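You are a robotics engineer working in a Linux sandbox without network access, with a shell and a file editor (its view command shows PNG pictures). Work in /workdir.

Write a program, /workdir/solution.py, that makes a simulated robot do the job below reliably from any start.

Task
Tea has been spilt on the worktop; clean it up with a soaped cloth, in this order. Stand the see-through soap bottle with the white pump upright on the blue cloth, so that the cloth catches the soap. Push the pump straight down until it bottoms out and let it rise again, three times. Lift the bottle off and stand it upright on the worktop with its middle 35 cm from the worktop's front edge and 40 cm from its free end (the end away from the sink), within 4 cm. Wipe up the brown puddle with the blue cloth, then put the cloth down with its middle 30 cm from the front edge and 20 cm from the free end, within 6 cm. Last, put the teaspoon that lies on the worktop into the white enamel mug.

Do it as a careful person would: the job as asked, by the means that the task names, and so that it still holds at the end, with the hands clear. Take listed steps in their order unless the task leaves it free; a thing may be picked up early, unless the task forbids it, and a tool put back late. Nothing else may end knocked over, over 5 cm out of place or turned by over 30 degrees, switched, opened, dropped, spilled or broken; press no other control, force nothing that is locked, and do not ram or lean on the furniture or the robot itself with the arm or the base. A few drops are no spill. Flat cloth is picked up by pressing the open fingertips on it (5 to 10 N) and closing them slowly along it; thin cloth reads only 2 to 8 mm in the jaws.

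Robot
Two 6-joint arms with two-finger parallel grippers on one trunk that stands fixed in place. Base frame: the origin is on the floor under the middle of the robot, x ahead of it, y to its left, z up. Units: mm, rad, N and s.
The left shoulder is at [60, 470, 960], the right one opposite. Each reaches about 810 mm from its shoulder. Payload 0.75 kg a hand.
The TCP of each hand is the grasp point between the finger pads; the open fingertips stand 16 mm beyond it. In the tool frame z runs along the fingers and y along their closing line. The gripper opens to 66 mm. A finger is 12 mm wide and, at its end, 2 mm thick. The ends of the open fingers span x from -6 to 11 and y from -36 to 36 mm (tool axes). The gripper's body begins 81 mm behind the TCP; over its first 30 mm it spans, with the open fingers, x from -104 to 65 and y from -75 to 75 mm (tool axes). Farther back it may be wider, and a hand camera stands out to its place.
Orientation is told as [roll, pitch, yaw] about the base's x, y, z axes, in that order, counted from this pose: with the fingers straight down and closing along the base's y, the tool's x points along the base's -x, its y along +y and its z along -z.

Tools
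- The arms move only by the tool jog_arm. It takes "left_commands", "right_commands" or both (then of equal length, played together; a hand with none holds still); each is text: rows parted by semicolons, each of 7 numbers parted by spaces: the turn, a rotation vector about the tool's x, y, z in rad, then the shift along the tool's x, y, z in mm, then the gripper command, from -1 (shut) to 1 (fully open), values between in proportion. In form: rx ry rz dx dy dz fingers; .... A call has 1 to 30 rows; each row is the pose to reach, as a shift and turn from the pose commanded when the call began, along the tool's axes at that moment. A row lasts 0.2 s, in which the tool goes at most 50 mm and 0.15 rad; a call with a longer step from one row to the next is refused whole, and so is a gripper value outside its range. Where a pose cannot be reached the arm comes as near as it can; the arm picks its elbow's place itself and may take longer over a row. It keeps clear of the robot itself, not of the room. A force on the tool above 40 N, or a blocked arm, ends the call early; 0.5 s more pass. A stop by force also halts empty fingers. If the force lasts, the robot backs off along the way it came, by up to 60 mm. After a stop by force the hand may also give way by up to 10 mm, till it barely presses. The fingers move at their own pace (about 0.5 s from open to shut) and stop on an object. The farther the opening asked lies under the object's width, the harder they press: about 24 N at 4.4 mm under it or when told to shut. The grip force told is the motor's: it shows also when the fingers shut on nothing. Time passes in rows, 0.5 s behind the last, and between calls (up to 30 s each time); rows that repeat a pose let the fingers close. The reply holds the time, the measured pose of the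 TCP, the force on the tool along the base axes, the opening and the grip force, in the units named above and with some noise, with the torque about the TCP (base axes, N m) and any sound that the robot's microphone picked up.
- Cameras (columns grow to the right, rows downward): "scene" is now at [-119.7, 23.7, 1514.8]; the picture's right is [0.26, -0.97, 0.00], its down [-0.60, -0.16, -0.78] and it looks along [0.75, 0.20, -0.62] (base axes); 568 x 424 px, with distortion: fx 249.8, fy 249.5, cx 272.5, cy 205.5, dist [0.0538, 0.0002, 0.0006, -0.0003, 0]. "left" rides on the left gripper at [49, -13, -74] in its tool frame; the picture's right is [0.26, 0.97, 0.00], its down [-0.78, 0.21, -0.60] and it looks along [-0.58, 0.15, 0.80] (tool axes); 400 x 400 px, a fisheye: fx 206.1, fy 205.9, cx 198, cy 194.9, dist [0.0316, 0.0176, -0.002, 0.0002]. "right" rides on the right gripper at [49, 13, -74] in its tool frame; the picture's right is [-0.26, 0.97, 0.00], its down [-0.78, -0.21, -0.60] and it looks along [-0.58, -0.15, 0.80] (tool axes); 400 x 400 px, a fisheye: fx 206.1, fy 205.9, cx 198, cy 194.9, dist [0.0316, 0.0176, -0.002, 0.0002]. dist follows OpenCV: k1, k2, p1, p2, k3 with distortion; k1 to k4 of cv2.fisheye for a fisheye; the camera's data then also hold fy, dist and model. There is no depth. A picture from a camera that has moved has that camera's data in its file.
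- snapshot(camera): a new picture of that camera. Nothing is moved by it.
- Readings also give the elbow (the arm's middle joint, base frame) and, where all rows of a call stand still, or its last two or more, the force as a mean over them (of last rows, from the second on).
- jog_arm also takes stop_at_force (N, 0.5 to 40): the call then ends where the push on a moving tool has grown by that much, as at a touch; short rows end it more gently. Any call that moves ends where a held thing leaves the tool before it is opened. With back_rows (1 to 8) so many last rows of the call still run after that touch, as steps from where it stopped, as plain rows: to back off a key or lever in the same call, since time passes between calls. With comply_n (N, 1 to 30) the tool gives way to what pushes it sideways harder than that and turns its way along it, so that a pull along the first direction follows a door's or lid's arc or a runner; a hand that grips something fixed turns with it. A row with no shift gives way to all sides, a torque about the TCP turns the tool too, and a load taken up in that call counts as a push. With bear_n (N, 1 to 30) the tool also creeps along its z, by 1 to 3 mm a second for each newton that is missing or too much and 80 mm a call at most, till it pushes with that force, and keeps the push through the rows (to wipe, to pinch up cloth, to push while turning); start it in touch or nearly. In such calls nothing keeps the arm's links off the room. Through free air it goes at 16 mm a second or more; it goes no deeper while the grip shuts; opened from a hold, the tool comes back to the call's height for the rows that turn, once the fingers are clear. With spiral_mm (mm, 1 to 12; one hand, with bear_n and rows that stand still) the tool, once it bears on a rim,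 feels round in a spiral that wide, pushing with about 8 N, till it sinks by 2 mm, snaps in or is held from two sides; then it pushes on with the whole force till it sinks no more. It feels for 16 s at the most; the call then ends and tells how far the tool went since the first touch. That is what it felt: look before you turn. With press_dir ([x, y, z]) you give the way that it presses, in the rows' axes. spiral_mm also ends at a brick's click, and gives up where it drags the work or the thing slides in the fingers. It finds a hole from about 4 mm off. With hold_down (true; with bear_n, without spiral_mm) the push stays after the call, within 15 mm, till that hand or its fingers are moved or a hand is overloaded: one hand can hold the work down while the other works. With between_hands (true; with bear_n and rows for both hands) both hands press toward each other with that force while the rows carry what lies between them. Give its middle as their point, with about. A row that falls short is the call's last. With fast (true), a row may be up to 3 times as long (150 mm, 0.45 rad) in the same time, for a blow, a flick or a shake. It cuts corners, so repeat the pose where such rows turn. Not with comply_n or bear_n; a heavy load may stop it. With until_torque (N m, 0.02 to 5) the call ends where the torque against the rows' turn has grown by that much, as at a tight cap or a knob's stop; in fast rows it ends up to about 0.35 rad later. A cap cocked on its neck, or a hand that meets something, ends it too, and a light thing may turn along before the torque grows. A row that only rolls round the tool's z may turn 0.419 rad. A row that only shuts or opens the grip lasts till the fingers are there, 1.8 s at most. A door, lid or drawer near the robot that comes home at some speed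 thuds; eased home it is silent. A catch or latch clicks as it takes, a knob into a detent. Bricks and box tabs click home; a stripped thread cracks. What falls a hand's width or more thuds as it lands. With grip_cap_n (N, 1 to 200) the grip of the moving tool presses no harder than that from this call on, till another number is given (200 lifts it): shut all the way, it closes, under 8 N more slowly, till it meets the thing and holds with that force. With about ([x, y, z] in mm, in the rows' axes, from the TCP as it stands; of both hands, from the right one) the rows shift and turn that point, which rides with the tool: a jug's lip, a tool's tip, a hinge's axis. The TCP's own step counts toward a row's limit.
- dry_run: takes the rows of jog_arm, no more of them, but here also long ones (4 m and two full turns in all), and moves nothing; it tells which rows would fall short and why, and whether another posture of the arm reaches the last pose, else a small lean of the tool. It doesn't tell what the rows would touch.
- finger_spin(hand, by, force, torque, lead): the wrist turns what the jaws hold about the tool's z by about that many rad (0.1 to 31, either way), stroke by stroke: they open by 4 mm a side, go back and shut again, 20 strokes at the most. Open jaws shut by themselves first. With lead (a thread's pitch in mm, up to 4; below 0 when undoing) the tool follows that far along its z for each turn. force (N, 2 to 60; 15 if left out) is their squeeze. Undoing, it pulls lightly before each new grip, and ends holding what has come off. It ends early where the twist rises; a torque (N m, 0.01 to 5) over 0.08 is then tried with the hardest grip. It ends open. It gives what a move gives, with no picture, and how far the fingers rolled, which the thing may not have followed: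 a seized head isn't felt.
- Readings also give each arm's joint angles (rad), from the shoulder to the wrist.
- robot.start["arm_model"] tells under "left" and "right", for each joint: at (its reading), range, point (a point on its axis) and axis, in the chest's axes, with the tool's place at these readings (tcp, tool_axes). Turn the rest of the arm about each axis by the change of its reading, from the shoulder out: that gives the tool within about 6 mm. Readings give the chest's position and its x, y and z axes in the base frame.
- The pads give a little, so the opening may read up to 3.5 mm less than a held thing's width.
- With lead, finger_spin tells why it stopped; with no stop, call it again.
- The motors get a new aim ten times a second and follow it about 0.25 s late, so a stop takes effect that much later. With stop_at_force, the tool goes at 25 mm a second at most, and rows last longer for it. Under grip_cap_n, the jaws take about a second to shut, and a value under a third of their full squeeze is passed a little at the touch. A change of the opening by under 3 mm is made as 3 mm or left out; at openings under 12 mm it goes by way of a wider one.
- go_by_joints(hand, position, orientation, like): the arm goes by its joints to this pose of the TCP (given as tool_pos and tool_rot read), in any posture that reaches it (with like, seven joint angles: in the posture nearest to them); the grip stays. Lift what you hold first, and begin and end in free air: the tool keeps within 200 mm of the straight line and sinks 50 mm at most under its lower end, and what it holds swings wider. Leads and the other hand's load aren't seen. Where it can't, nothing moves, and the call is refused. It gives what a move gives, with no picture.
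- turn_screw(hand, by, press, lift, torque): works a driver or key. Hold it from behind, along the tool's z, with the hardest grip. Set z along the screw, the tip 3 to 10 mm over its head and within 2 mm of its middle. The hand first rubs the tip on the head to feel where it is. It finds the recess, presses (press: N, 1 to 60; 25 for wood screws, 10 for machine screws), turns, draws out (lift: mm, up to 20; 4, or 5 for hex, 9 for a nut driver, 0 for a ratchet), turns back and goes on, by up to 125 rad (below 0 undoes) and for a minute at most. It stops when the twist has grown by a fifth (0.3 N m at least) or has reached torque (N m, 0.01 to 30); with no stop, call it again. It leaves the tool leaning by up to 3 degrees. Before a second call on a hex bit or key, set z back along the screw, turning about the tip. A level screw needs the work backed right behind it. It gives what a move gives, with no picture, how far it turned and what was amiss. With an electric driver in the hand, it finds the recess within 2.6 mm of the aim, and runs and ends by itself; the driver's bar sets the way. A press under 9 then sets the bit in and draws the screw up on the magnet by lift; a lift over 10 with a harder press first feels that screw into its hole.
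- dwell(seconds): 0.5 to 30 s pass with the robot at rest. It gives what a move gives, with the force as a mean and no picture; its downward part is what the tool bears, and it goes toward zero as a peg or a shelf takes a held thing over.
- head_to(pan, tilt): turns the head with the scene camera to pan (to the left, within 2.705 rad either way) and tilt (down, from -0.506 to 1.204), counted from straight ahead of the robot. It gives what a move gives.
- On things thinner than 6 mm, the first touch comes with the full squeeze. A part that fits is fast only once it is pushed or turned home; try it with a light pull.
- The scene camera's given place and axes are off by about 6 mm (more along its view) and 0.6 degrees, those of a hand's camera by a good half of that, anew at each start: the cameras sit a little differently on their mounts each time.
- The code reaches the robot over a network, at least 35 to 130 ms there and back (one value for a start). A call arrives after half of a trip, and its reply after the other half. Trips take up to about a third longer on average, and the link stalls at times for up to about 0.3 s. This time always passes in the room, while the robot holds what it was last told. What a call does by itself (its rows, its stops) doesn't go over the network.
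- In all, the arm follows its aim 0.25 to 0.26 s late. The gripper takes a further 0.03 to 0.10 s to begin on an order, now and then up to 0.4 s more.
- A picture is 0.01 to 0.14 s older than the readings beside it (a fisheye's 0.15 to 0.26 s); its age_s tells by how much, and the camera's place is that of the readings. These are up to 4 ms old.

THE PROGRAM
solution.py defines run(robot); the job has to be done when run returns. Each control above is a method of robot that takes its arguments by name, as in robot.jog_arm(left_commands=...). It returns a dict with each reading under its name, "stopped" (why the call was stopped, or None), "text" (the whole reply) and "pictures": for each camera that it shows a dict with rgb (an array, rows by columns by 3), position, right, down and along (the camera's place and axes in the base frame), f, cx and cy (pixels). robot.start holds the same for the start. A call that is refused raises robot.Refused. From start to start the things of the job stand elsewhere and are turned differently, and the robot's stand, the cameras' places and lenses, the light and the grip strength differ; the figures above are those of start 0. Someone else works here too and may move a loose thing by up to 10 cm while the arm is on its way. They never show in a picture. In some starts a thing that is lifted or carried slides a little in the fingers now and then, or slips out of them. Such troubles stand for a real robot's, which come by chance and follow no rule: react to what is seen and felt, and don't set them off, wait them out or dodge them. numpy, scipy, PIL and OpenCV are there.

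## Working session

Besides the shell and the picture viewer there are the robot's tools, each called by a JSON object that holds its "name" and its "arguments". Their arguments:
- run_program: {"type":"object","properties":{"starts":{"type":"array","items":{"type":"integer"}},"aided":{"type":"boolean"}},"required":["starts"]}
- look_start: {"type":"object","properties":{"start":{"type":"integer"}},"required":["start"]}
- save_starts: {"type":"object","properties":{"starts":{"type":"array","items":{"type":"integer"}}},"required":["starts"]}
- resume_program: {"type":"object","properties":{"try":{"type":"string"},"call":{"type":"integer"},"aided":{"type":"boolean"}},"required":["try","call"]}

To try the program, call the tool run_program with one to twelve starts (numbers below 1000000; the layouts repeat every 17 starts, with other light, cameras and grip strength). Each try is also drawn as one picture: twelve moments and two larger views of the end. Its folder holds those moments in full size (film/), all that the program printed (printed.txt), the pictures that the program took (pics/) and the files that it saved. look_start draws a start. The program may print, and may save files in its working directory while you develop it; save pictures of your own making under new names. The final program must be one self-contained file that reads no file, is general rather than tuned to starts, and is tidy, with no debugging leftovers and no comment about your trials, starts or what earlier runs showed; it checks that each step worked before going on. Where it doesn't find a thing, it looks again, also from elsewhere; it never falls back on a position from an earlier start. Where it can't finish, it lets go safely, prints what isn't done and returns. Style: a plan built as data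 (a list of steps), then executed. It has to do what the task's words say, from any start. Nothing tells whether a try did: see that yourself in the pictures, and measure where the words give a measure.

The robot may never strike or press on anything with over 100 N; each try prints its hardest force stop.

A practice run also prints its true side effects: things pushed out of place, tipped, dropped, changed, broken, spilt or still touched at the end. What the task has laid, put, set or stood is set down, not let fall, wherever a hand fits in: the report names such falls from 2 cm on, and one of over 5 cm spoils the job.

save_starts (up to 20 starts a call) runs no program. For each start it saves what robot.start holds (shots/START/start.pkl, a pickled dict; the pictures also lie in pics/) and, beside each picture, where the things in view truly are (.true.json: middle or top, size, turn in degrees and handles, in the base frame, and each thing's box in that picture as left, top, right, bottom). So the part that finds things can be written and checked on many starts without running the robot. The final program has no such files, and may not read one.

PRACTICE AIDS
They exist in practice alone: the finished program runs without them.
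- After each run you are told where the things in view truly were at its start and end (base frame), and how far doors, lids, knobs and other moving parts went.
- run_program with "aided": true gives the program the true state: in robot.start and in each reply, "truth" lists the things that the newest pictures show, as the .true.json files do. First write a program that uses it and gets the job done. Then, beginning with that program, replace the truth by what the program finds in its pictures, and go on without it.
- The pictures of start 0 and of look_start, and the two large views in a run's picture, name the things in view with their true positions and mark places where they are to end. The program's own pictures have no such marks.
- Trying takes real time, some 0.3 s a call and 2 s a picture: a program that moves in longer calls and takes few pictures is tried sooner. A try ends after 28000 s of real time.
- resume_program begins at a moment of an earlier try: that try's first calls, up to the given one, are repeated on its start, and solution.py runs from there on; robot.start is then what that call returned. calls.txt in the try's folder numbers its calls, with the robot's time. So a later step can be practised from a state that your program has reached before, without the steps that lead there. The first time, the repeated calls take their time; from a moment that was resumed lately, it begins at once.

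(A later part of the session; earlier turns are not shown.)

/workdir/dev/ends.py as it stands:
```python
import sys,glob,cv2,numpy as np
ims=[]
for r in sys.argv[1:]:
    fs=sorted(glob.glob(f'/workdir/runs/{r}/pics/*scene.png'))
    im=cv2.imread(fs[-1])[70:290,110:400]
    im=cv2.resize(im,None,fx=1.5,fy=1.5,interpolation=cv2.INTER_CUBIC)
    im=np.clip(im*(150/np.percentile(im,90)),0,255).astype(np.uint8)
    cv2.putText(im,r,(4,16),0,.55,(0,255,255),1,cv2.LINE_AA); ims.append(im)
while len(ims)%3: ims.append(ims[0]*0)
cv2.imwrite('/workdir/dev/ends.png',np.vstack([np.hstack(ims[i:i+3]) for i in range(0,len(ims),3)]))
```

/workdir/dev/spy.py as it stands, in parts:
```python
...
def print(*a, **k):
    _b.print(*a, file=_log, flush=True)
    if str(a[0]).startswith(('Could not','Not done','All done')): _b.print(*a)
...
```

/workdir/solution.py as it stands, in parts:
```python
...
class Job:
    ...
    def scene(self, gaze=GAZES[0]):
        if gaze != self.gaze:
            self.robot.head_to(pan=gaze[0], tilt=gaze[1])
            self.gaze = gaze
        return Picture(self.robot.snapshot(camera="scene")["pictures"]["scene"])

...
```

{"name": "run_program", "arguments": {"starts": [259,260,261,262,263,1307,4812,60233,181904,433017,777002,905566]}}

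```text
start 259: the program ran to its end; ended at 373 s after 209 calls; force stops 0; side effects: none; picture: runs/038_start259/film.png
truly, at the start (base frame, mm): soap pump bottle middle [450.0, 20.0, 991.0], turned 90.0 degrees; microfibre cloth middle [446.0, 241.0, 913.0], its own corners [[589.0, 115.0, 913.0], [575.0, 374.0, 913.0], [312.0, 363.0, 913.0], [327.0, 104.0, 914.0]], 100% lying open; soap pump middle [441.0, 20.0, 1104.0], slid to -0.0 (shut 0.0, open 13.0); left sink unit worktop top [588.0, 93.0, 910.0], turned -90.0 degrees; teaspoon middle [357.0, -6.0, 917.0], turned -78.0 degrees; enamel mug middle [532.0, -116.0, 950.0], turned 108.0 degrees
truly, at the end (base frame, mm): soap pump bottle middle [619.0, 64.0, 991.0], turned 135.0 degrees; microfibre cloth middle [573.0, 260.0, 925.0], its own corners [[596.0, 154.0, 913.0], [613.0, 328.0, 912.0], [494.0, 367.0, 913.0], [511.0, 164.0, 915.0]], 39% lying open; soap pump middle [612.0, 58.0, 1104.0], slid to -0.0 (shut 0.0, open 13.0); left sink unit worktop top [588.0, 93.0, 910.0], turned -90.0 degrees; teaspoon middle [550.0, -112.0, 970.0], turned -127.0 degrees; enamel mug middle [532.0, -116.0, 950.0], turned 108.0 degrees
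truly, parts that move: soap pump slides from 0 (shut) to 13 (open) mm: -0 at the start, -0 to 13 on the way, -0 at the end; glass cleaner trigger turns from 0 (shut) to 20 (open) degrees: -0 at the start, -0 to -0 on the way, -0 at the end; sink unit cupboard door turns from 0 (shut) to 94 (open) degrees: 0 at the start, 0 to 0 on the way, 0 at the end
All done.

start 260: the program ran to its end; ended at 308 s after 171 calls; force stops 0; side effects: none; picture: runs/038_start260/film.png
truly, at the start (base frame, mm): soap pump bottle middle [450.0, 20.0, 991.0], turned 90.0 degrees; microfibre cloth middle [446.0, 241.0, 913.0], its own corners [[589.0, 115.0, 913.0], [575.0, 374.0, 913.0], [312.0, 363.0, 913.0], [327.0, 104.0, 914.0]], 100% lying open; soap pump middle [441.0, 20.0, 1104.0], slid to -0.0 (shut 0.0, open 13.0); left sink unit worktop top [588.0, 93.0, 910.0], turned -90.0 degrees; teaspoon middle [320.0, -161.0, 917.0], turned 59.0 degrees; enamel mug middle [559.0, -152.0, 950.0], turned 162.0 degrees
truly, at the end (base frame, mm): soap pump bottle middle [618.0, 66.0, 991.0], turned 125.0 degrees; microfibre cloth middle [569.0, 244.0, 926.0], its own corners [[629.0, 135.0, 913.0], [627.0, 284.0, 913.0], [481.0, 350.0, 913.0], [492.0, 159.0, 917.0]], 41% lying open; soap pump middle [610.0, 61.0, 1104.0], slid to -0.0 (shut 0.0, open 13.0); left sink unit worktop top [588.0, 93.0, 910.0], turned -90.0 degrees; teaspoon middle [590.0, -148.0, 968.0], turned -140.0 degrees; enamel mug middle [559.0, -152.0, 950.0], turned 162.0 degrees
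truly, parts that move: soap pump slides from 0 (shut) to 13 (open) mm: -0 at the start, -0 to 13 on the way, -0 at the end; glass cleaner trigger turns from 0 (shut) to 20 (open) degrees: -0 at the start, -0 to -0 on the way, -0 at the end; sink unit cupboard door turns from 0 (shut) to 94 (open) degrees: 0 at the start, 0 to 0 on the way, 0 at the end
Could not put the spoon into the mug: the spoon is not in view
All done.

start 261: the program ran to its end; ended at 305 s after 162 calls; force stops 0; side effects: none; picture: runs/038_start261/film.png
truly, at the start (base frame, mm): soap pump bottle middle [450.0, 20.0, 991.0], turned 90.0 degrees; microfibre cloth middle [446.0, 241.0, 913.0], its own corners [[589.0, 115.0, 913.0], [575.0, 374.0, 913.0], [312.0, 363.0, 913.0], [327.0, 104.0, 914.0]], 100% lying open; soap pump middle [441.0, 20.0, 1104.0], slid to -0.0 (shut 0.0, open 13.0); left sink unit worktop top [588.0, 93.0, 910.0], turned -90.0 degrees; teaspoon middle [355.0, -175.0, 917.0], turned 94.0 degrees; enamel mug middle [549.0, -107.0, 950.0], turned -164.0 degrees
truly, at the end (base frame, mm): soap pump bottle middle [615.0, 64.0, 991.0], turned 128.0 degrees; microfibre cloth middle [576.0, 265.0, 922.0], its own corners [[579.0, 123.0, 913.0], [586.0, 375.0, 913.0], [490.0, 364.0, 913.0], [472.0, 245.0, 914.0]], 44% lying open; soap pump middle [608.0, 59.0, 1104.0], slid to -0.0 (shut 0.0, open 13.0); left sink unit worktop top [588.0, 93.0, 910.0], turned -90.0 degrees; teaspoon middle [577.0, -86.0, 970.0], turned -122.0 degrees; enamel mug middle [549.0, -107.0, 950.0], turned -164.0 degrees
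truly, parts that move: soap pump slides from 0 (shut) to 13 (open) mm: -0 at the start, -0 to 13 on the way, -0 at the end; glass cleaner trigger turns from 0 (shut) to 20 (open) degrees: -0 at the start, -0 to -0 on the way, -0 at the end; sink unit cupboard door turns from 0 (shut) to 94 (open) degrees: 0 at the start, 0 to 0 on the way, 0 at the end
All done.

start 262: the program ran to its end; ended at 333 s after 171 calls; force stops 0; side effects: none; picture: runs/038_start262/film.png
truly, at the start (base frame, mm): soap pump bottle middle [450.0, 70.0, 991.0], turned 90.0 degrees; microfibre cloth middle [446.0, 291.0, 913.0], its own corners [[589.0, 165.0, 913.0], [575.0, 424.0, 913.0], [312.0, 413.0, 913.0], [327.0, 154.0, 914.0]], 100% lying open; soap pump middle [441.0, 70.0, 1104.0], slid to -0.0 (shut 0.0, open 13.0); left sink unit worktop top [588.0, 143.0, 910.0], turned -90.0 degrees; teaspoon middle [392.0, -94.0, 917.0], turned -102.0 degrees; enamel mug middle [543.0, -72.0, 950.0], turned 39.0 degrees; soap pump collar middle [450.0, 70.0, 997.0], turned 90.0 degrees
truly, at the end (base frame, mm): soap pump bottle middle [631.0, 125.0, 991.0], turned 132.0 degrees; microfibre cloth middle [586.0, 302.0, 923.0], its own corners [[562.0, 197.0, 913.0], [557.0, 407.0, 913.0], [490.0, 390.0, 913.0], [517.0, 216.0, 918.0]], 40% lying open; soap pump middle [624.0, 119.0, 1104.0], slid to -0.0 (shut 0.0, open 13.0); left sink unit worktop top [588.0, 143.0, 910.0], turned -90.0 degrees; teaspoon middle [537.0, -61.0, 969.0], turned -130.0 degrees; enamel mug middle [543.0, -72.0, 950.0], turned 39.0 degrees
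truly, parts that move: soap pump slides from 0 (shut) to 13 (open) mm: -0 at the start, -0 to 13 on the way, -0 at the end; glass cleaner trigger turns from 0 (shut) to 20 (open) degrees: -0 at the start, -0 to -0 on the way, -0 at the end; sink unit cupboard door turns from 0 (shut) to 94 (open) degrees: 0 at the start, 0 to 0 on the way, 0 at the end
Could not put the spoon into the mug: the spoon is not in view
All done.

start 263: the program ran to its end; ended at 320 s after 161 calls; force stops 0; side effects: none; picture: runs/038_start263/film.png
truly, at the start (base frame, mm): soap pump bottle middle [450.0, -30.0, 991.0], turned 90.0 degrees; microfibre cloth middle [446.0, 191.0, 913.0], its own corners [[589.0, 65.0, 913.0], [575.0, 324.0, 913.0], [312.0, 313.0, 913.0], [327.0, 54.0, 914.0]], 100% lying open; soap pump middle [441.0, -30.0, 1104.0], slid to -0.0 (shut 0.0, open 13.0); left sink unit worktop top [588.0, 43.0, 910.0], turned -90.0 degrees; teaspoon middle [397.0, -262.0, 917.0], turned 77.0 degrees; enamel mug middle [595.0, -111.0, 950.0], turned 162.0 degrees
truly, at the end (base frame, mm): soap pump bottle middle [616.0, 19.0, 991.0], turned 120.0 degrees; microfibre cloth middle [562.0, 215.0, 923.0], its own corners [[604.0, 103.0, 913.0], [590.0, 327.0, 913.0], [467.0, 291.0, 913.0], [494.0, 135.0, 915.0]], 41% lying open; soap pump middle [608.0, 14.0, 1104.0], slid to -0.0 (shut 0.0, open 13.0); left sink unit worktop top [588.0, 43.0, 910.0], turned -90.0 degrees; teaspoon middle [612.0, -99.0, 967.0], turned -136.0 degrees; enamel mug middle [595.0, -111.0, 950.0], turned 162.0 degrees
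truly, parts that move: soap pump slides from 0 (shut) to 13 (open) mm: -0 at the start, -0 to 13 on the way, -0 at the end; glass cleaner trigger turns from 0 (shut) to 20 (open) degrees: -0 at the start, -0 to -0 on the way, -0 at the end; sink unit cupboard door turns from 0 (shut) to 94 (open) degrees: 0 at the start, 0 to 0 on the way, 0 at the end
All done.

start 1307: the program ran to its end; ended at 303 s after 161 calls; force stops 0; side effects: none; picture: runs/038_start1307/film.png
truly, at the start (base frame, mm): soap pump bottle middle [450.0, -30.0, 991.0], turned 90.0 degrees; microfibre cloth middle [446.0, 191.0, 913.0], its own corners [[589.0, 65.0, 913.0], [575.0, 324.0, 913.0], [312.0, 313.0, 913.0], [327.0, 54.0, 914.0]], 100% lying open; soap pump middle [441.0, -30.0, 1104.0], slid to -0.0 (shut 0.0, open 13.0); left sink unit worktop top [588.0, 43.0, 910.0], turned -90.0 degrees; teaspoon middle [387.0, -112.0, 917.0], turned -11.0 degrees; enamel mug middle [552.0, -223.0, 950.0], turned -162.0 degrees
truly, at the end (base frame, mm): soap pump bottle middle [631.0, 14.0, 991.0], turned 120.0 degrees; microfibre cloth middle [594.0, 215.0, 921.0], its own corners [[582.0, 76.0, 913.0], [599.0, 278.0, 912.0], [513.0, 349.0, 913.0], [545.0, 97.0, 918.0]], 49% lying open; soap pump middle [623.0, 9.0, 1104.0], slid to -0.0 (shut 0.0, open 13.0); left sink unit worktop top [588.0, 43.0, 910.0], turned -90.0 degrees; teaspoon middle [583.0, -216.0, 967.0], turned -134.0 degrees; enamel mug middle [552.0, -223.0, 950.0], turned -162.0 degrees
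truly, parts that move: soap pump slides from 0 (shut) to 13 (open) mm: -0 at the start, -0 to 13 on the way, -0 at the end; glass cleaner trigger turns from 0 (shut) to 20 (open) degrees: -0 at the start, -0 to -0 on the way, -0 at the end; sink unit cupboard door turns from 0 (shut) to 94 (open) degrees: 0 at the start, 0 to 0 on the way, 0 at the end; tap spout turns from 0 (shut) to 60 (open) degrees: 0 at the start, 0 to 0 on the way, 0 at the end
All done.

start 4812: the program ran to its end; ended at 387 s after 211 calls; force stops 0; side effects: none; picture: runs/038_start4812/film.png
truly, at the start (base frame, mm): soap pump bottle middle [450.0, 20.0, 991.0], turned 90.0 degrees; microfibre cloth middle [446.0, 241.0, 913.0], its own corners [[589.0, 115.0, 913.0], [575.0, 374.0, 913.0], [312.0, 363.0, 913.0], [327.0, 104.0, 914.0]], 100% lying open; soap pump middle [441.0, 20.0, 1104.0], slid to -0.0 (shut 0.0, open 13.0); left sink unit worktop top [588.0, 93.0, 910.0], turned -90.0 degrees; teaspoon middle [450.0, -59.0, 917.0], turned 176.0 degrees; enamel mug middle [549.0, -190.0, 950.0], turned 130.0 degrees
truly, at the end (base frame, mm): soap pump bottle middle [622.0, 56.0, 991.0], turned 133.0 degrees; microfibre cloth middle [577.0, 250.0, 925.0], its own corners [[613.0, 125.0, 913.0], [584.0, 350.0, 913.0], [492.0, 348.0, 913.0], [498.0, 170.0, 916.0]], 41% lying open; soap pump middle [615.0, 50.0, 1104.0], slid to -0.0 (shut 0.0, open 13.0); left sink unit worktop top [588.0, 93.0, 910.0], turned -90.0 degrees; teaspoon middle [568.0, -183.0, 970.0], turned -129.0 degrees; enamel mug middle [549.0, -190.0, 950.0], turned 130.0 degrees
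truly, parts that move: soap pump slides from 0 (shut) to 13 (open) mm: -0 at the start, -0 to 13 on the way, -0 at the end; glass cleaner trigger turns from 0 (shut) to 20 (open) degrees: -0 at the start, -0 to -0 on the way, -0 at the end; sink unit cupboard door turns from 0 (shut) to 94 (open) degrees: 0 at the start, 0 to 0 on the way, 0 at the end; tap spout turns from 0 (shut) to 60 (open) degrees: 0 at the start, 0 to 0 on the way, 0 at the end
All done.

start 60233: the program ran to its end; ended at 304 s after 162 calls; force stops 0; side effects: none; picture: runs/038_start60233/film.png
truly, at the start (base frame, mm): soap pump bottle middle [450.0, 20.0, 991.0], turned 90.0 degrees; microfibre cloth middle [446.0, 241.0, 913.0], its own corners [[589.0, 115.0, 913.0], [575.0, 374.0, 913.0], [312.0, 363.0, 913.0], [327.0, 104.0, 914.0]], 100% lying open; soap pump middle [441.0, 20.0, 1104.0], slid to -0.0 (shut 0.0, open 13.0); left sink unit worktop top [588.0, 93.0, 910.0], turned -90.0 degrees; teaspoon middle [347.0, -149.0, 917.0], turned 4.0 degrees; enamel mug middle [549.0, -175.0, 950.0], turned -106.0 degrees
truly, at the end (base frame, mm): soap pump bottle middle [626.0, 65.0, 991.0], turned 129.0 degrees; microfibre cloth middle [583.0, 252.0, 922.0], its own corners [[574.0, 106.0, 913.0], [589.0, 315.0, 912.0], [487.0, 346.0, 913.0], [505.0, 171.0, 914.0]], 45% lying open; soap pump middle [619.0, 60.0, 1104.0], slid to -0.0 (shut 0.0, open 13.0); left sink unit worktop top [588.0, 93.0, 910.0], turned -90.0 degrees; teaspoon middle [566.0, -147.0, 968.0], turned -132.0 degrees; enamel mug middle [549.0, -175.0, 950.0], turned -106.0 degrees
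truly, parts that move: soap pump slides from 0 (shut) to 13 (open) mm: -0 at the start, -0 to 13 on the way, -0 at the end; glass cleaner trigger turns from 0 (shut) to 20 (open) degrees: -0 at the start, -0 to -0 on the way, -0 at the end; sink unit cupboard door turns from 0 (shut) to 94 (open) degrees: 0 at the start, 0 to 0 on the way, 0 at the end
All done.

start 181904: the program ran to its end; ended at 394 s after 209 calls; force stops 0; side effects: none; picture: runs/038_start181904/film.png
truly, at the start (base frame, mm): soap pump bottle middle [450.0, 20.0, 991.0], turned 90.0 degrees; microfibre cloth middle [446.0, 241.0, 913.0], its own corners [[589.0, 115.0, 913.0], [575.0, 374.0, 913.0], [312.0, 363.0, 913.0], [327.0, 104.0, 914.0]], 100% lying open; soap pump middle [441.0, 20.0, 1104.0], slid to -0.0 (shut 0.0, open 13.0); left sink unit worktop top [588.0, 93.0, 910.0], turned -90.0 degrees; teaspoon middle [357.0, -6.0, 917.0], turned -78.0 degrees; enamel mug middle [532.0, -116.0, 950.0], turned 108.0 degrees
truly, at the end (base frame, mm): soap pump bottle middle [626.0, 68.0, 991.0], turned 128.0 degrees; microfibre cloth middle [584.0, 259.0, 923.0], its own corners [[581.0, 127.0, 913.0], [622.0, 328.0, 912.0], [493.0, 359.0, 913.0], [504.0, 175.0, 914.0]], 42% lying open; soap pump middle [619.0, 63.0, 1104.0], slid to -0.0 (shut 0.0, open 13.0); left sink unit worktop top [588.0, 93.0, 910.0], turned -90.0 degrees; teaspoon middle [551.0, -108.0, 972.0], turned -131.0 degrees; enamel mug middle [533.0, -116.0, 950.0], turned 108.0 degrees
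truly, parts that move: soap pump slides from 0 (shut) to 13 (open) mm: -0 at the start, -0 to 13 on the way, -0 at the end; glass cleaner trigger turns from 0 (shut) to 20 (open) degrees: -0 at the start, -0 to -0 on the way, -0 at the end; sink unit cupboard door turns from 0 (shut) to 94 (open) degrees: 0 at the start, 0 to 0 on the way, 0 at the end
Could not put the spoon into the mug: stopped in row 5 (right hand): the held thing left the tool; the commanded pose is now the measured one
All done.

start 433017: the program ran to its end; ended at 325 s after 178 calls; force stops 0; side effects: none; picture: runs/038_start433017/film.png
truly, at the start (base frame, mm): soap pump bottle middle [450.0, 20.0, 991.0], turned 90.0 degrees; microfibre cloth middle [446.0, 241.0, 913.0], its own corners [[589.0, 115.0, 913.0], [575.0, 374.0, 913.0], [312.0, 363.0, 913.0], [327.0, 104.0, 914.0]], 100% lying open; soap pump middle [441.0, 20.0, 1104.0], slid to -0.0 (shut 0.0, open 13.0); left sink unit worktop top [588.0, 93.0, 910.0], turned -90.0 degrees; teaspoon middle [377.0, -199.0, 917.0], turned -54.0 degrees; enamel mug middle [538.0, -123.0, 950.0], turned -173.0 degrees
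truly, at the end (base frame, mm): soap pump bottle middle [625.0, 70.0, 991.0], turned 130.0 degrees; microfibre cloth middle [587.0, 251.0, 926.0], its own corners [[624.0, 139.0, 913.0], [605.0, 299.0, 912.0], [519.0, 366.0, 913.0], [498.0, 178.0, 915.0]], 39% lying open; soap pump middle [618.0, 65.0, 1104.0], slid to -0.0 (shut 0.0, open 13.0); left sink unit worktop top [588.0, 93.0, 910.0], turned -90.0 degrees; teaspoon middle [570.0, -108.0, 969.0], turned -137.0 degrees; enamel mug middle [538.0, -123.0, 950.0], turned -173.0 degrees
truly, parts that move: soap pump slides from 0 (shut) to 13 (open) mm: -0 at the start, -0 to 13 on the way, -0 at the end; glass cleaner trigger turns from 0 (shut) to 20 (open) degrees: -0 at the start, -0 to -0 on the way, -0 at the end; sink unit cupboard door turns from 0 (shut) to 94 (open) degrees: 0 at the start, 0 to 0 on the way, 0 at the end
Could not put the spoon into the mug: stopped in row 5 (right hand): the held thing left the tool; the commanded pose is now the measured one
All done.

start 777002: the program ran to its end; ended at 306 s after 164 calls; force stops 0; side effects: none; picture: runs/038_start777002/film.png
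truly, at the start (base frame, mm): soap pump bottle middle [450.0, 20.0, 991.0], turned 90.0 degrees; microfibre cloth middle [446.0, 241.0, 913.0], its own corners [[589.0, 115.0, 913.0], [575.0, 374.0, 913.0], [312.0, 363.0, 913.0], [327.0, 104.0, 914.0]], 100% lying open; soap pump middle [441.0, 20.0, 1104.0], slid to -0.0 (shut 0.0, open 13.0); left sink unit worktop top [588.0, 93.0, 910.0], turned -90.0 degrees; teaspoon middle [398.0, -171.0, 917.0], turned 123.0 degrees; enamel mug middle [631.0, -70.0, 950.0], turned 7.0 degrees
truly, at the end (base frame, mm): soap pump bottle middle [625.0, 66.0, 991.0], turned 124.0 degrees; microfibre cloth middle [578.0, 243.0, 924.0], its own corners [[628.0, 146.0, 918.0], [622.0, 315.0, 912.0], [493.0, 350.0, 913.0], [533.0, 120.0, 916.0]], 43% lying open; soap pump middle [618.0, 60.0, 1104.0], slid to -0.0 (shut 0.0, open 13.0); left sink unit worktop top [588.0, 93.0, 910.0], turned -90.0 degrees; teaspoon middle [622.0, -53.0, 969.0], turned -103.0 degrees; enamel mug middle [631.0, -70.0, 950.0], turned 7.0 degrees
truly, parts that move: soap pump slides from 0 (shut) to 13 (open) mm: -0 at the start, -0 to 13 on the way, -0 at the end; glass cleaner trigger turns from 0 (shut) to 20 (open) degrees: -0 at the start, -0 to -0 on the way, -0 at the end; sink unit cupboard door turns from 0 (shut) to 94 (open) degrees: 0 at the start, 0 to 0 on the way, 0 at the end; tap spout turns from 0 (shut) to 60 (open) degrees: 0 at the start, 0 to 0 on the way, 0 at the end
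All done.

start 905566: the program ran to its end; ended at 296 s after 161 calls; force stops 0; side effects: none; picture: runs/038_start905566/film.png
truly, at the start (base frame, mm): soap pump bottle middle [450.0, 20.0, 991.0], turned 90.0 degrees; microfibre cloth middle [446.0, 241.0, 913.0], its own corners [[589.0, 115.0, 913.0], [575.0, 374.0, 913.0], [312.0, 363.0, 913.0], [327.0, 104.0, 914.0]], 100% lying open; soap pump middle [441.0, 20.0, 1104.0], slid to -0.0 (shut 0.0, open 13.0); left sink unit worktop top [588.0, 93.0, 910.0], turned -90.0 degrees; teaspoon middle [377.0, -199.0, 917.0], turned -54.0 degrees; enamel mug middle [538.0, -123.0, 950.0], turned -173.0 degrees
truly, at the end (base frame, mm): soap pump bottle middle [619.0, 62.0, 991.0], turned 127.0 degrees; microfibre cloth middle [578.0, 253.0, 922.0], its own corners [[592.0, 93.0, 927.0], [618.0, 307.0, 913.0], [470.0, 351.0, 913.0], [516.0, 165.0, 914.0]], 44% lying open; soap pump middle [611.0, 56.0, 1104.0], slid to -0.0 (shut 0.0, open 13.0); left sink unit worktop top [588.0, 93.0, 910.0], turned -90.0 degrees; teaspoon middle [570.0, -111.0, 969.0], turned -128.0 degrees; enamel mug middle [538.0, -123.0, 950.0], turned -173.0 degrees
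truly, parts that move: soap pump slides from 0 (shut) to 13 (open) mm: -0 at the start, -0 to 13 on the way, -0 at the end; glass cleaner trigger turns from 0 (shut) to 20 (open) degrees: -0 at the start, -0 to -0 on the way, -0 at the end; sink unit cupboard door turns from 0 (shut) to 94 (open) degrees: 0 at the start, 0 to 0 on the way, 0 at the end
All done.
```

```bash
cd /workdir/dev; python - <<'E'
import numpy as np
R={259:((588,93),(619,64),(573,260)),260:((588,93),(618,66),(569,244)),261:((588,93),(615,64),(576,265)),262:((588,143),(631,125),(586,302)),263:((588,43),(616,19),(562,215)),1307:((588,43),(631,14),(594,215)),
4812:((588,93),(622,56),(577,250)),60233:((588,93),(626,65),(583,252)),181904:((588,93),(626,68),(584,259)),433017:((588,93),(625,70),(587,251)),777002:((588,93),(625,66),(578,243)),905566:((588,93),(619,62),(578,253))}
print([(s,round(np.linalg.norm(np.array(b)-w+(588,93)-(630,70))),round(np.linalg.norm(np.array(c)-w+(588,93)-(580,270)))) for s,(w,b,c) in R.items()])
E
for s in 259 260 262 4812 181904 433017; do echo $s; ls ../runs/038_start$s/pics/*.png | sed 's/.*\///; s/.png//; s/_left/L/; s/_right/R/; s/_scene/s/' | tail -n +10| tr '\n' ' '; echo; done; python t70.py $(cd ../runs; ls -d 038_*) >/dev/null; cp z.png z2.png; python ends.py $(cd ../runs; ls -d 038_*)
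```

```text
[(259, 13, 12), (260, 13, 28), (261, 16, 6), (262, 5, 19), (263, 14, 19), (1307, 6, 15), (4812, 16, 20), (60233, 6, 18), (181904, 4, 12), (433017, 5, 20), (777002, 6, 27), (905566, 14, 17)]
259
010L 012L 015L 017L 021L 024L 027L 030L 033L 035L 046L 059L 066s 067s 068s 069s 070s 072L 075L 085L 094L 106s 107s 109L 112L 114L 116L 120L 122L 125L 127L 130L 141L 147s 148s 149s 151L 168s 174s 175s 176s 177s 179R 181R 190R 209s 210s 211s 213R 215R 224R 228R 231R 232s 239R 243s 244s 
260
010L 012L 014L 017L 021L 024L 027L 030L 033L 044L 051s 052s 053s 054s 055s 057L 060L 069L 078L 089s 090s 093L 095L 097L 100L 103L 106L 108L 111L 113L 124L 130s 131s 132s 134L 151s 157s 158s 159s 160s 162R 164R 168s 169s 170s 172R 174R 182R 186R 189R 190s 197R 201s 202s 
262
010L 012L 015L 017L 021L 024L 027L 030L 033L 042L 049s 050s 051s 052s 053s 055L 058L 067L 075L 087s 088s 091L 093L 095L 098L 101L 104L 106L 109L 111L 121L 128s 129s 130s 132L 149s 155s 156s 157s 158s 160R 162R 166s 167s 168s 170R 172R 183R 187R 189R 190s 198R 202s 203s 
4812
010L 012L 015L 017L 021L 024L 027L 030L 033L 044L 051s 052s 053s 054s 055s 057L 060L 069L 078L 089s 090s 093L 095L 097L 100L 103L 106L 108L 111L 113L 116L 118L 121L 130L 148L 152s 153s 154s 156L 173s 179s 180s 181s 182s 185R 188R 195R 213s 214s 215s 217R 219R 227R 231R 234R 235s 242R 246s 247s 
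181904
010L 012L 015L 017L 021L 024L 027L 030L 033L 044L 051s 052s 053s 054s 055s 057L 060L 069L 078L 089s 090s 093L 095L 097L 100L 103L 106L 108L 111L 113L 123L 129s 130s 131s 133L 150s 156s 157s 158s 159s 161R 163R 172R 187s 188s 189s 191R 193R 202R 207s 208s 209s 211R 213R 222R 226R 229R 230s 238R 242s 243s 
433017
010L 012L 015L 017L 021L 024L 027L 030L 033L 043L 050s 051s 052s 053s 054s 056L 059L 067L 077L 088s 089s 092L 094L 096L 099L 102L 105L 107L 110L 112L 124L 130s 131s 132s 134L 151s 157s 158s 159s 160s 162R 164R 172R 178s 179s 180s 182R 184R 192R 195R 198R 199s 206R 210s 211s 
```

View /workdir/dev/z2.png

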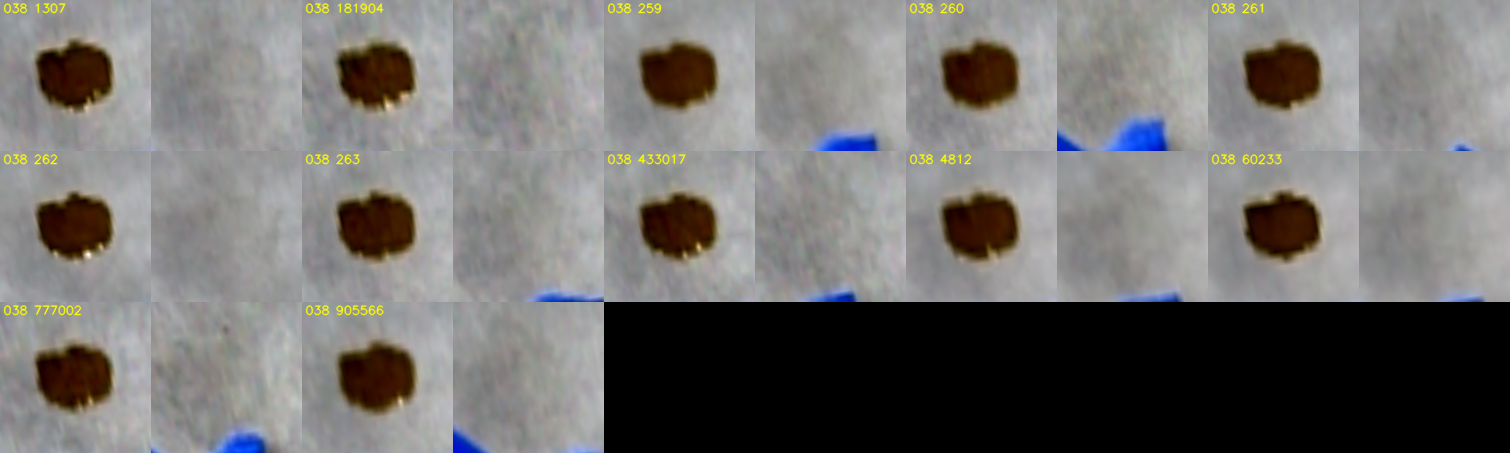

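View /workdir/dev/ends.png

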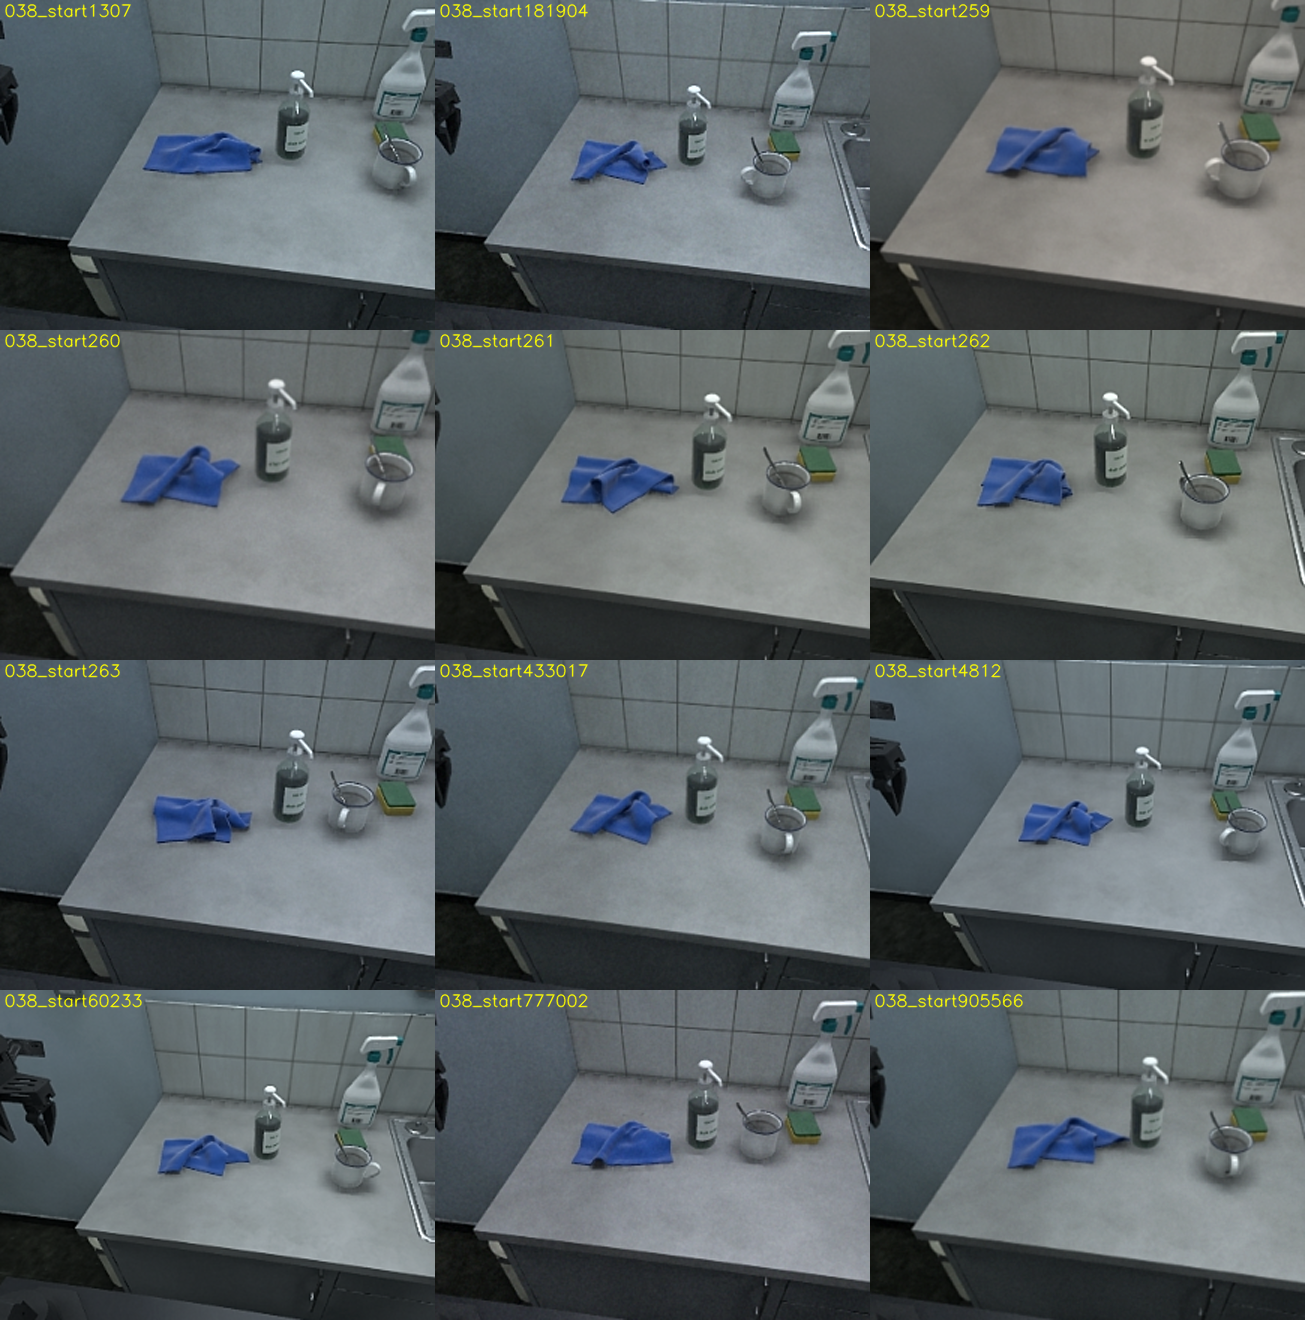

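```bash
cd /workdir/dev; python - <<'E'
import cv2,numpy as np,glob
def g(s,n,box=(70,290,200,420)):
    f=glob.glob(f'/workdir/runs/038_start{s}/pics/{n}_*.png')[0]; im=cv2.imread(f)
    if 'scene' in f: im=cv2.resize(im[box[0]:box[1],box[2]:box[3]],(250,250),interpolation=cv2.INTER_CUBIC)
    else: im=cv2.resize(im,(250,250),interpolation=cv2.INTER_AREA)
    im=np.clip(im*(160/np.percentile(im,90)),0,255).astype(np.uint8); cv2.putText(im,f'{s} {n}',(4,14),0,.5,(0,255,255),1,cv2.LINE_AA); return im
last=sorted(glob.glob('/workdir/runs/038_start777002/pics/*scene.png'))
rows=[[g(259,'021'),g(259,'035'),g(259,'046'),g(4812,'106'),g(4812,'121'),g(4812,'148')],
[g(260,'160'),g(260,'164'),g(260,'170'),g(262,'158'),g(262,'162'),g(262,'168')],
[g(181904,'189'),g(181904,'209'),g(433017,'160'),g(433017,'180'),g(777002,last[-1][-13:-10],(120,190,210,280)),g(777002,last[-3][-13:-10],(120,190,210,280))]]
cv2.imwrite('z.png',np.vstack([np.hstack(r) for r in rows]))
ims=[]
for d in sorted(glob.glob('/workdir/runs/038_*')):
    fs=sorted(glob.glob(d+'/pics/*.png')); sc=[f for f in fs if 'scene' in f and 80<int(f[-13:-10])<112][0]
    ims.append(g(d.split('start')[1],sc[-13:-10],(100,270,130,300)))
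cv2.imwrite('z2.png',np.vstack([np.hstack(ims[:6]),np.hstack(ims[6:])]))
E
cmp ../solution.py final_v5.py && echo same
```

```text
same
```

View /workdir/dev/z.png

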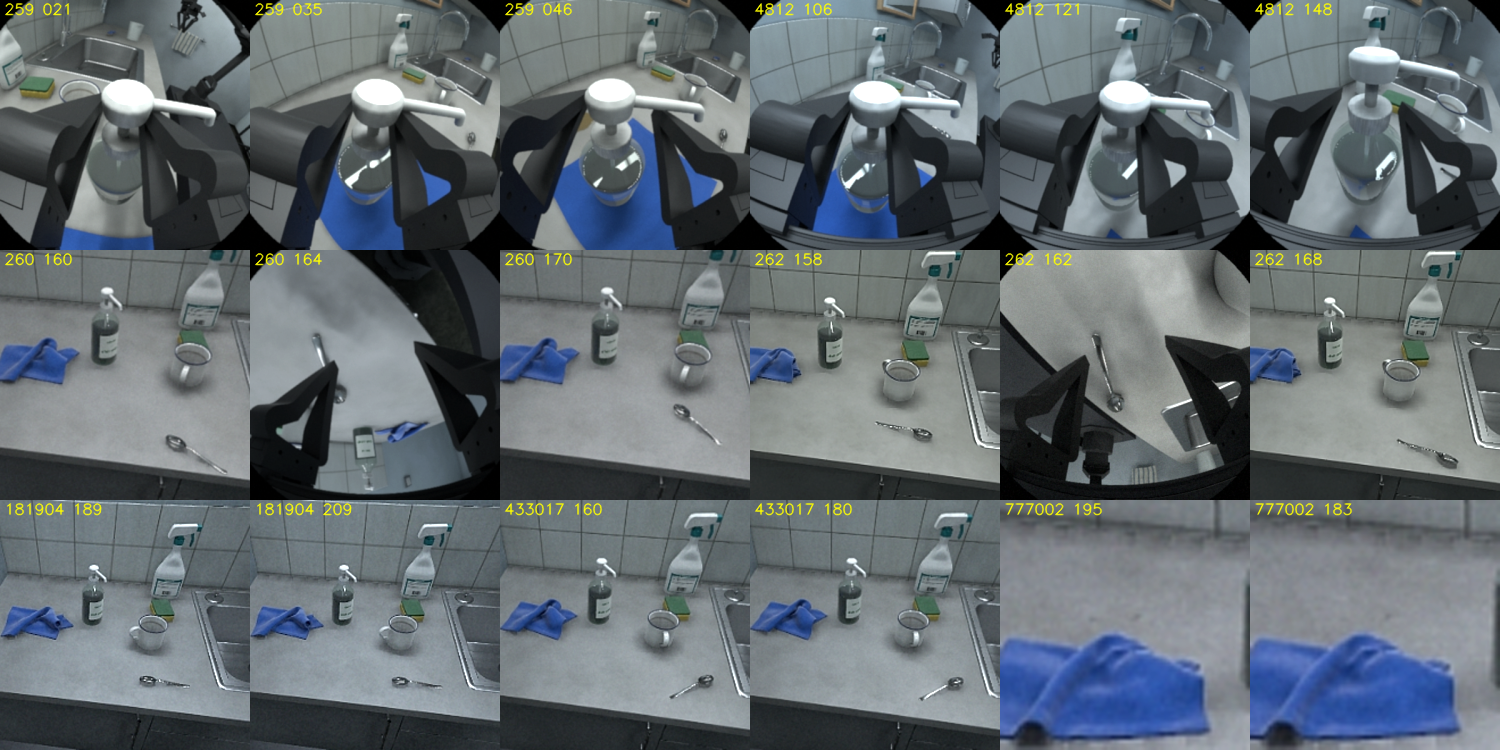

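View /workdir/dev/z2.png

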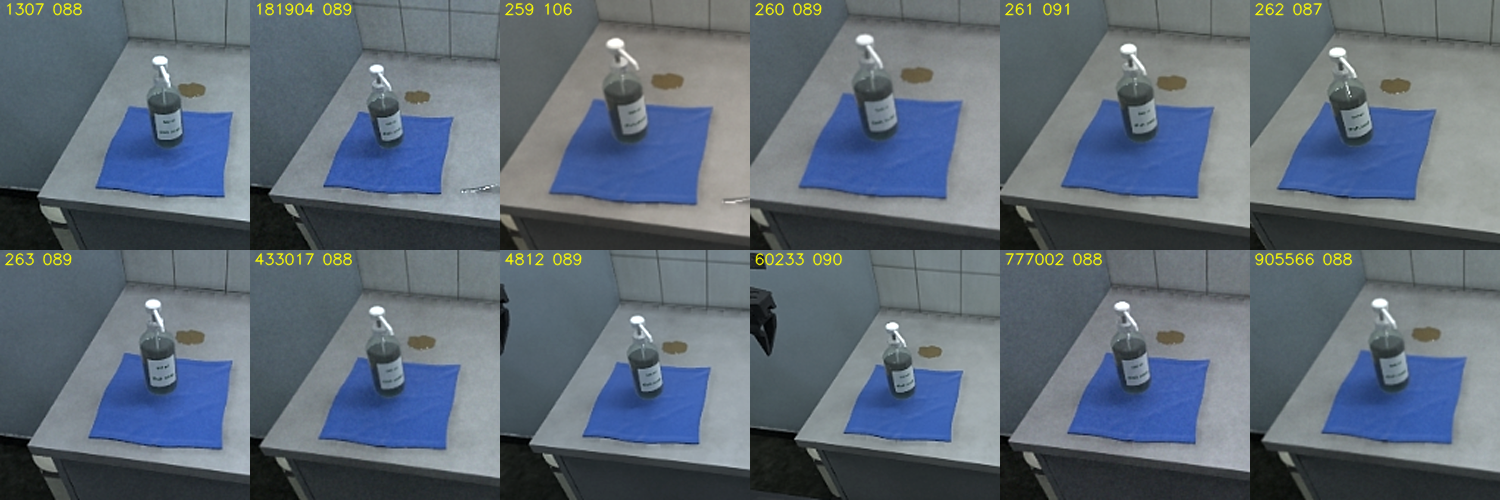

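```bash
cd /workdir && cmp solution.py dev/final_v5.py && echo same && python3 -m py_compile solution.py && echo compiles && wc -l solution.py && grep -n -E "truth|open\(|imwrite|pickle|np\.load|print\(" solution.py
```

```text
same
compiles
1261 solution.py
1247:            print(f"Could not {step.name}: {trouble}")
1259:            print("Not done: " + "; ".join(left.name for left in PLAN[index:]))
1261:    print("All done.")
```

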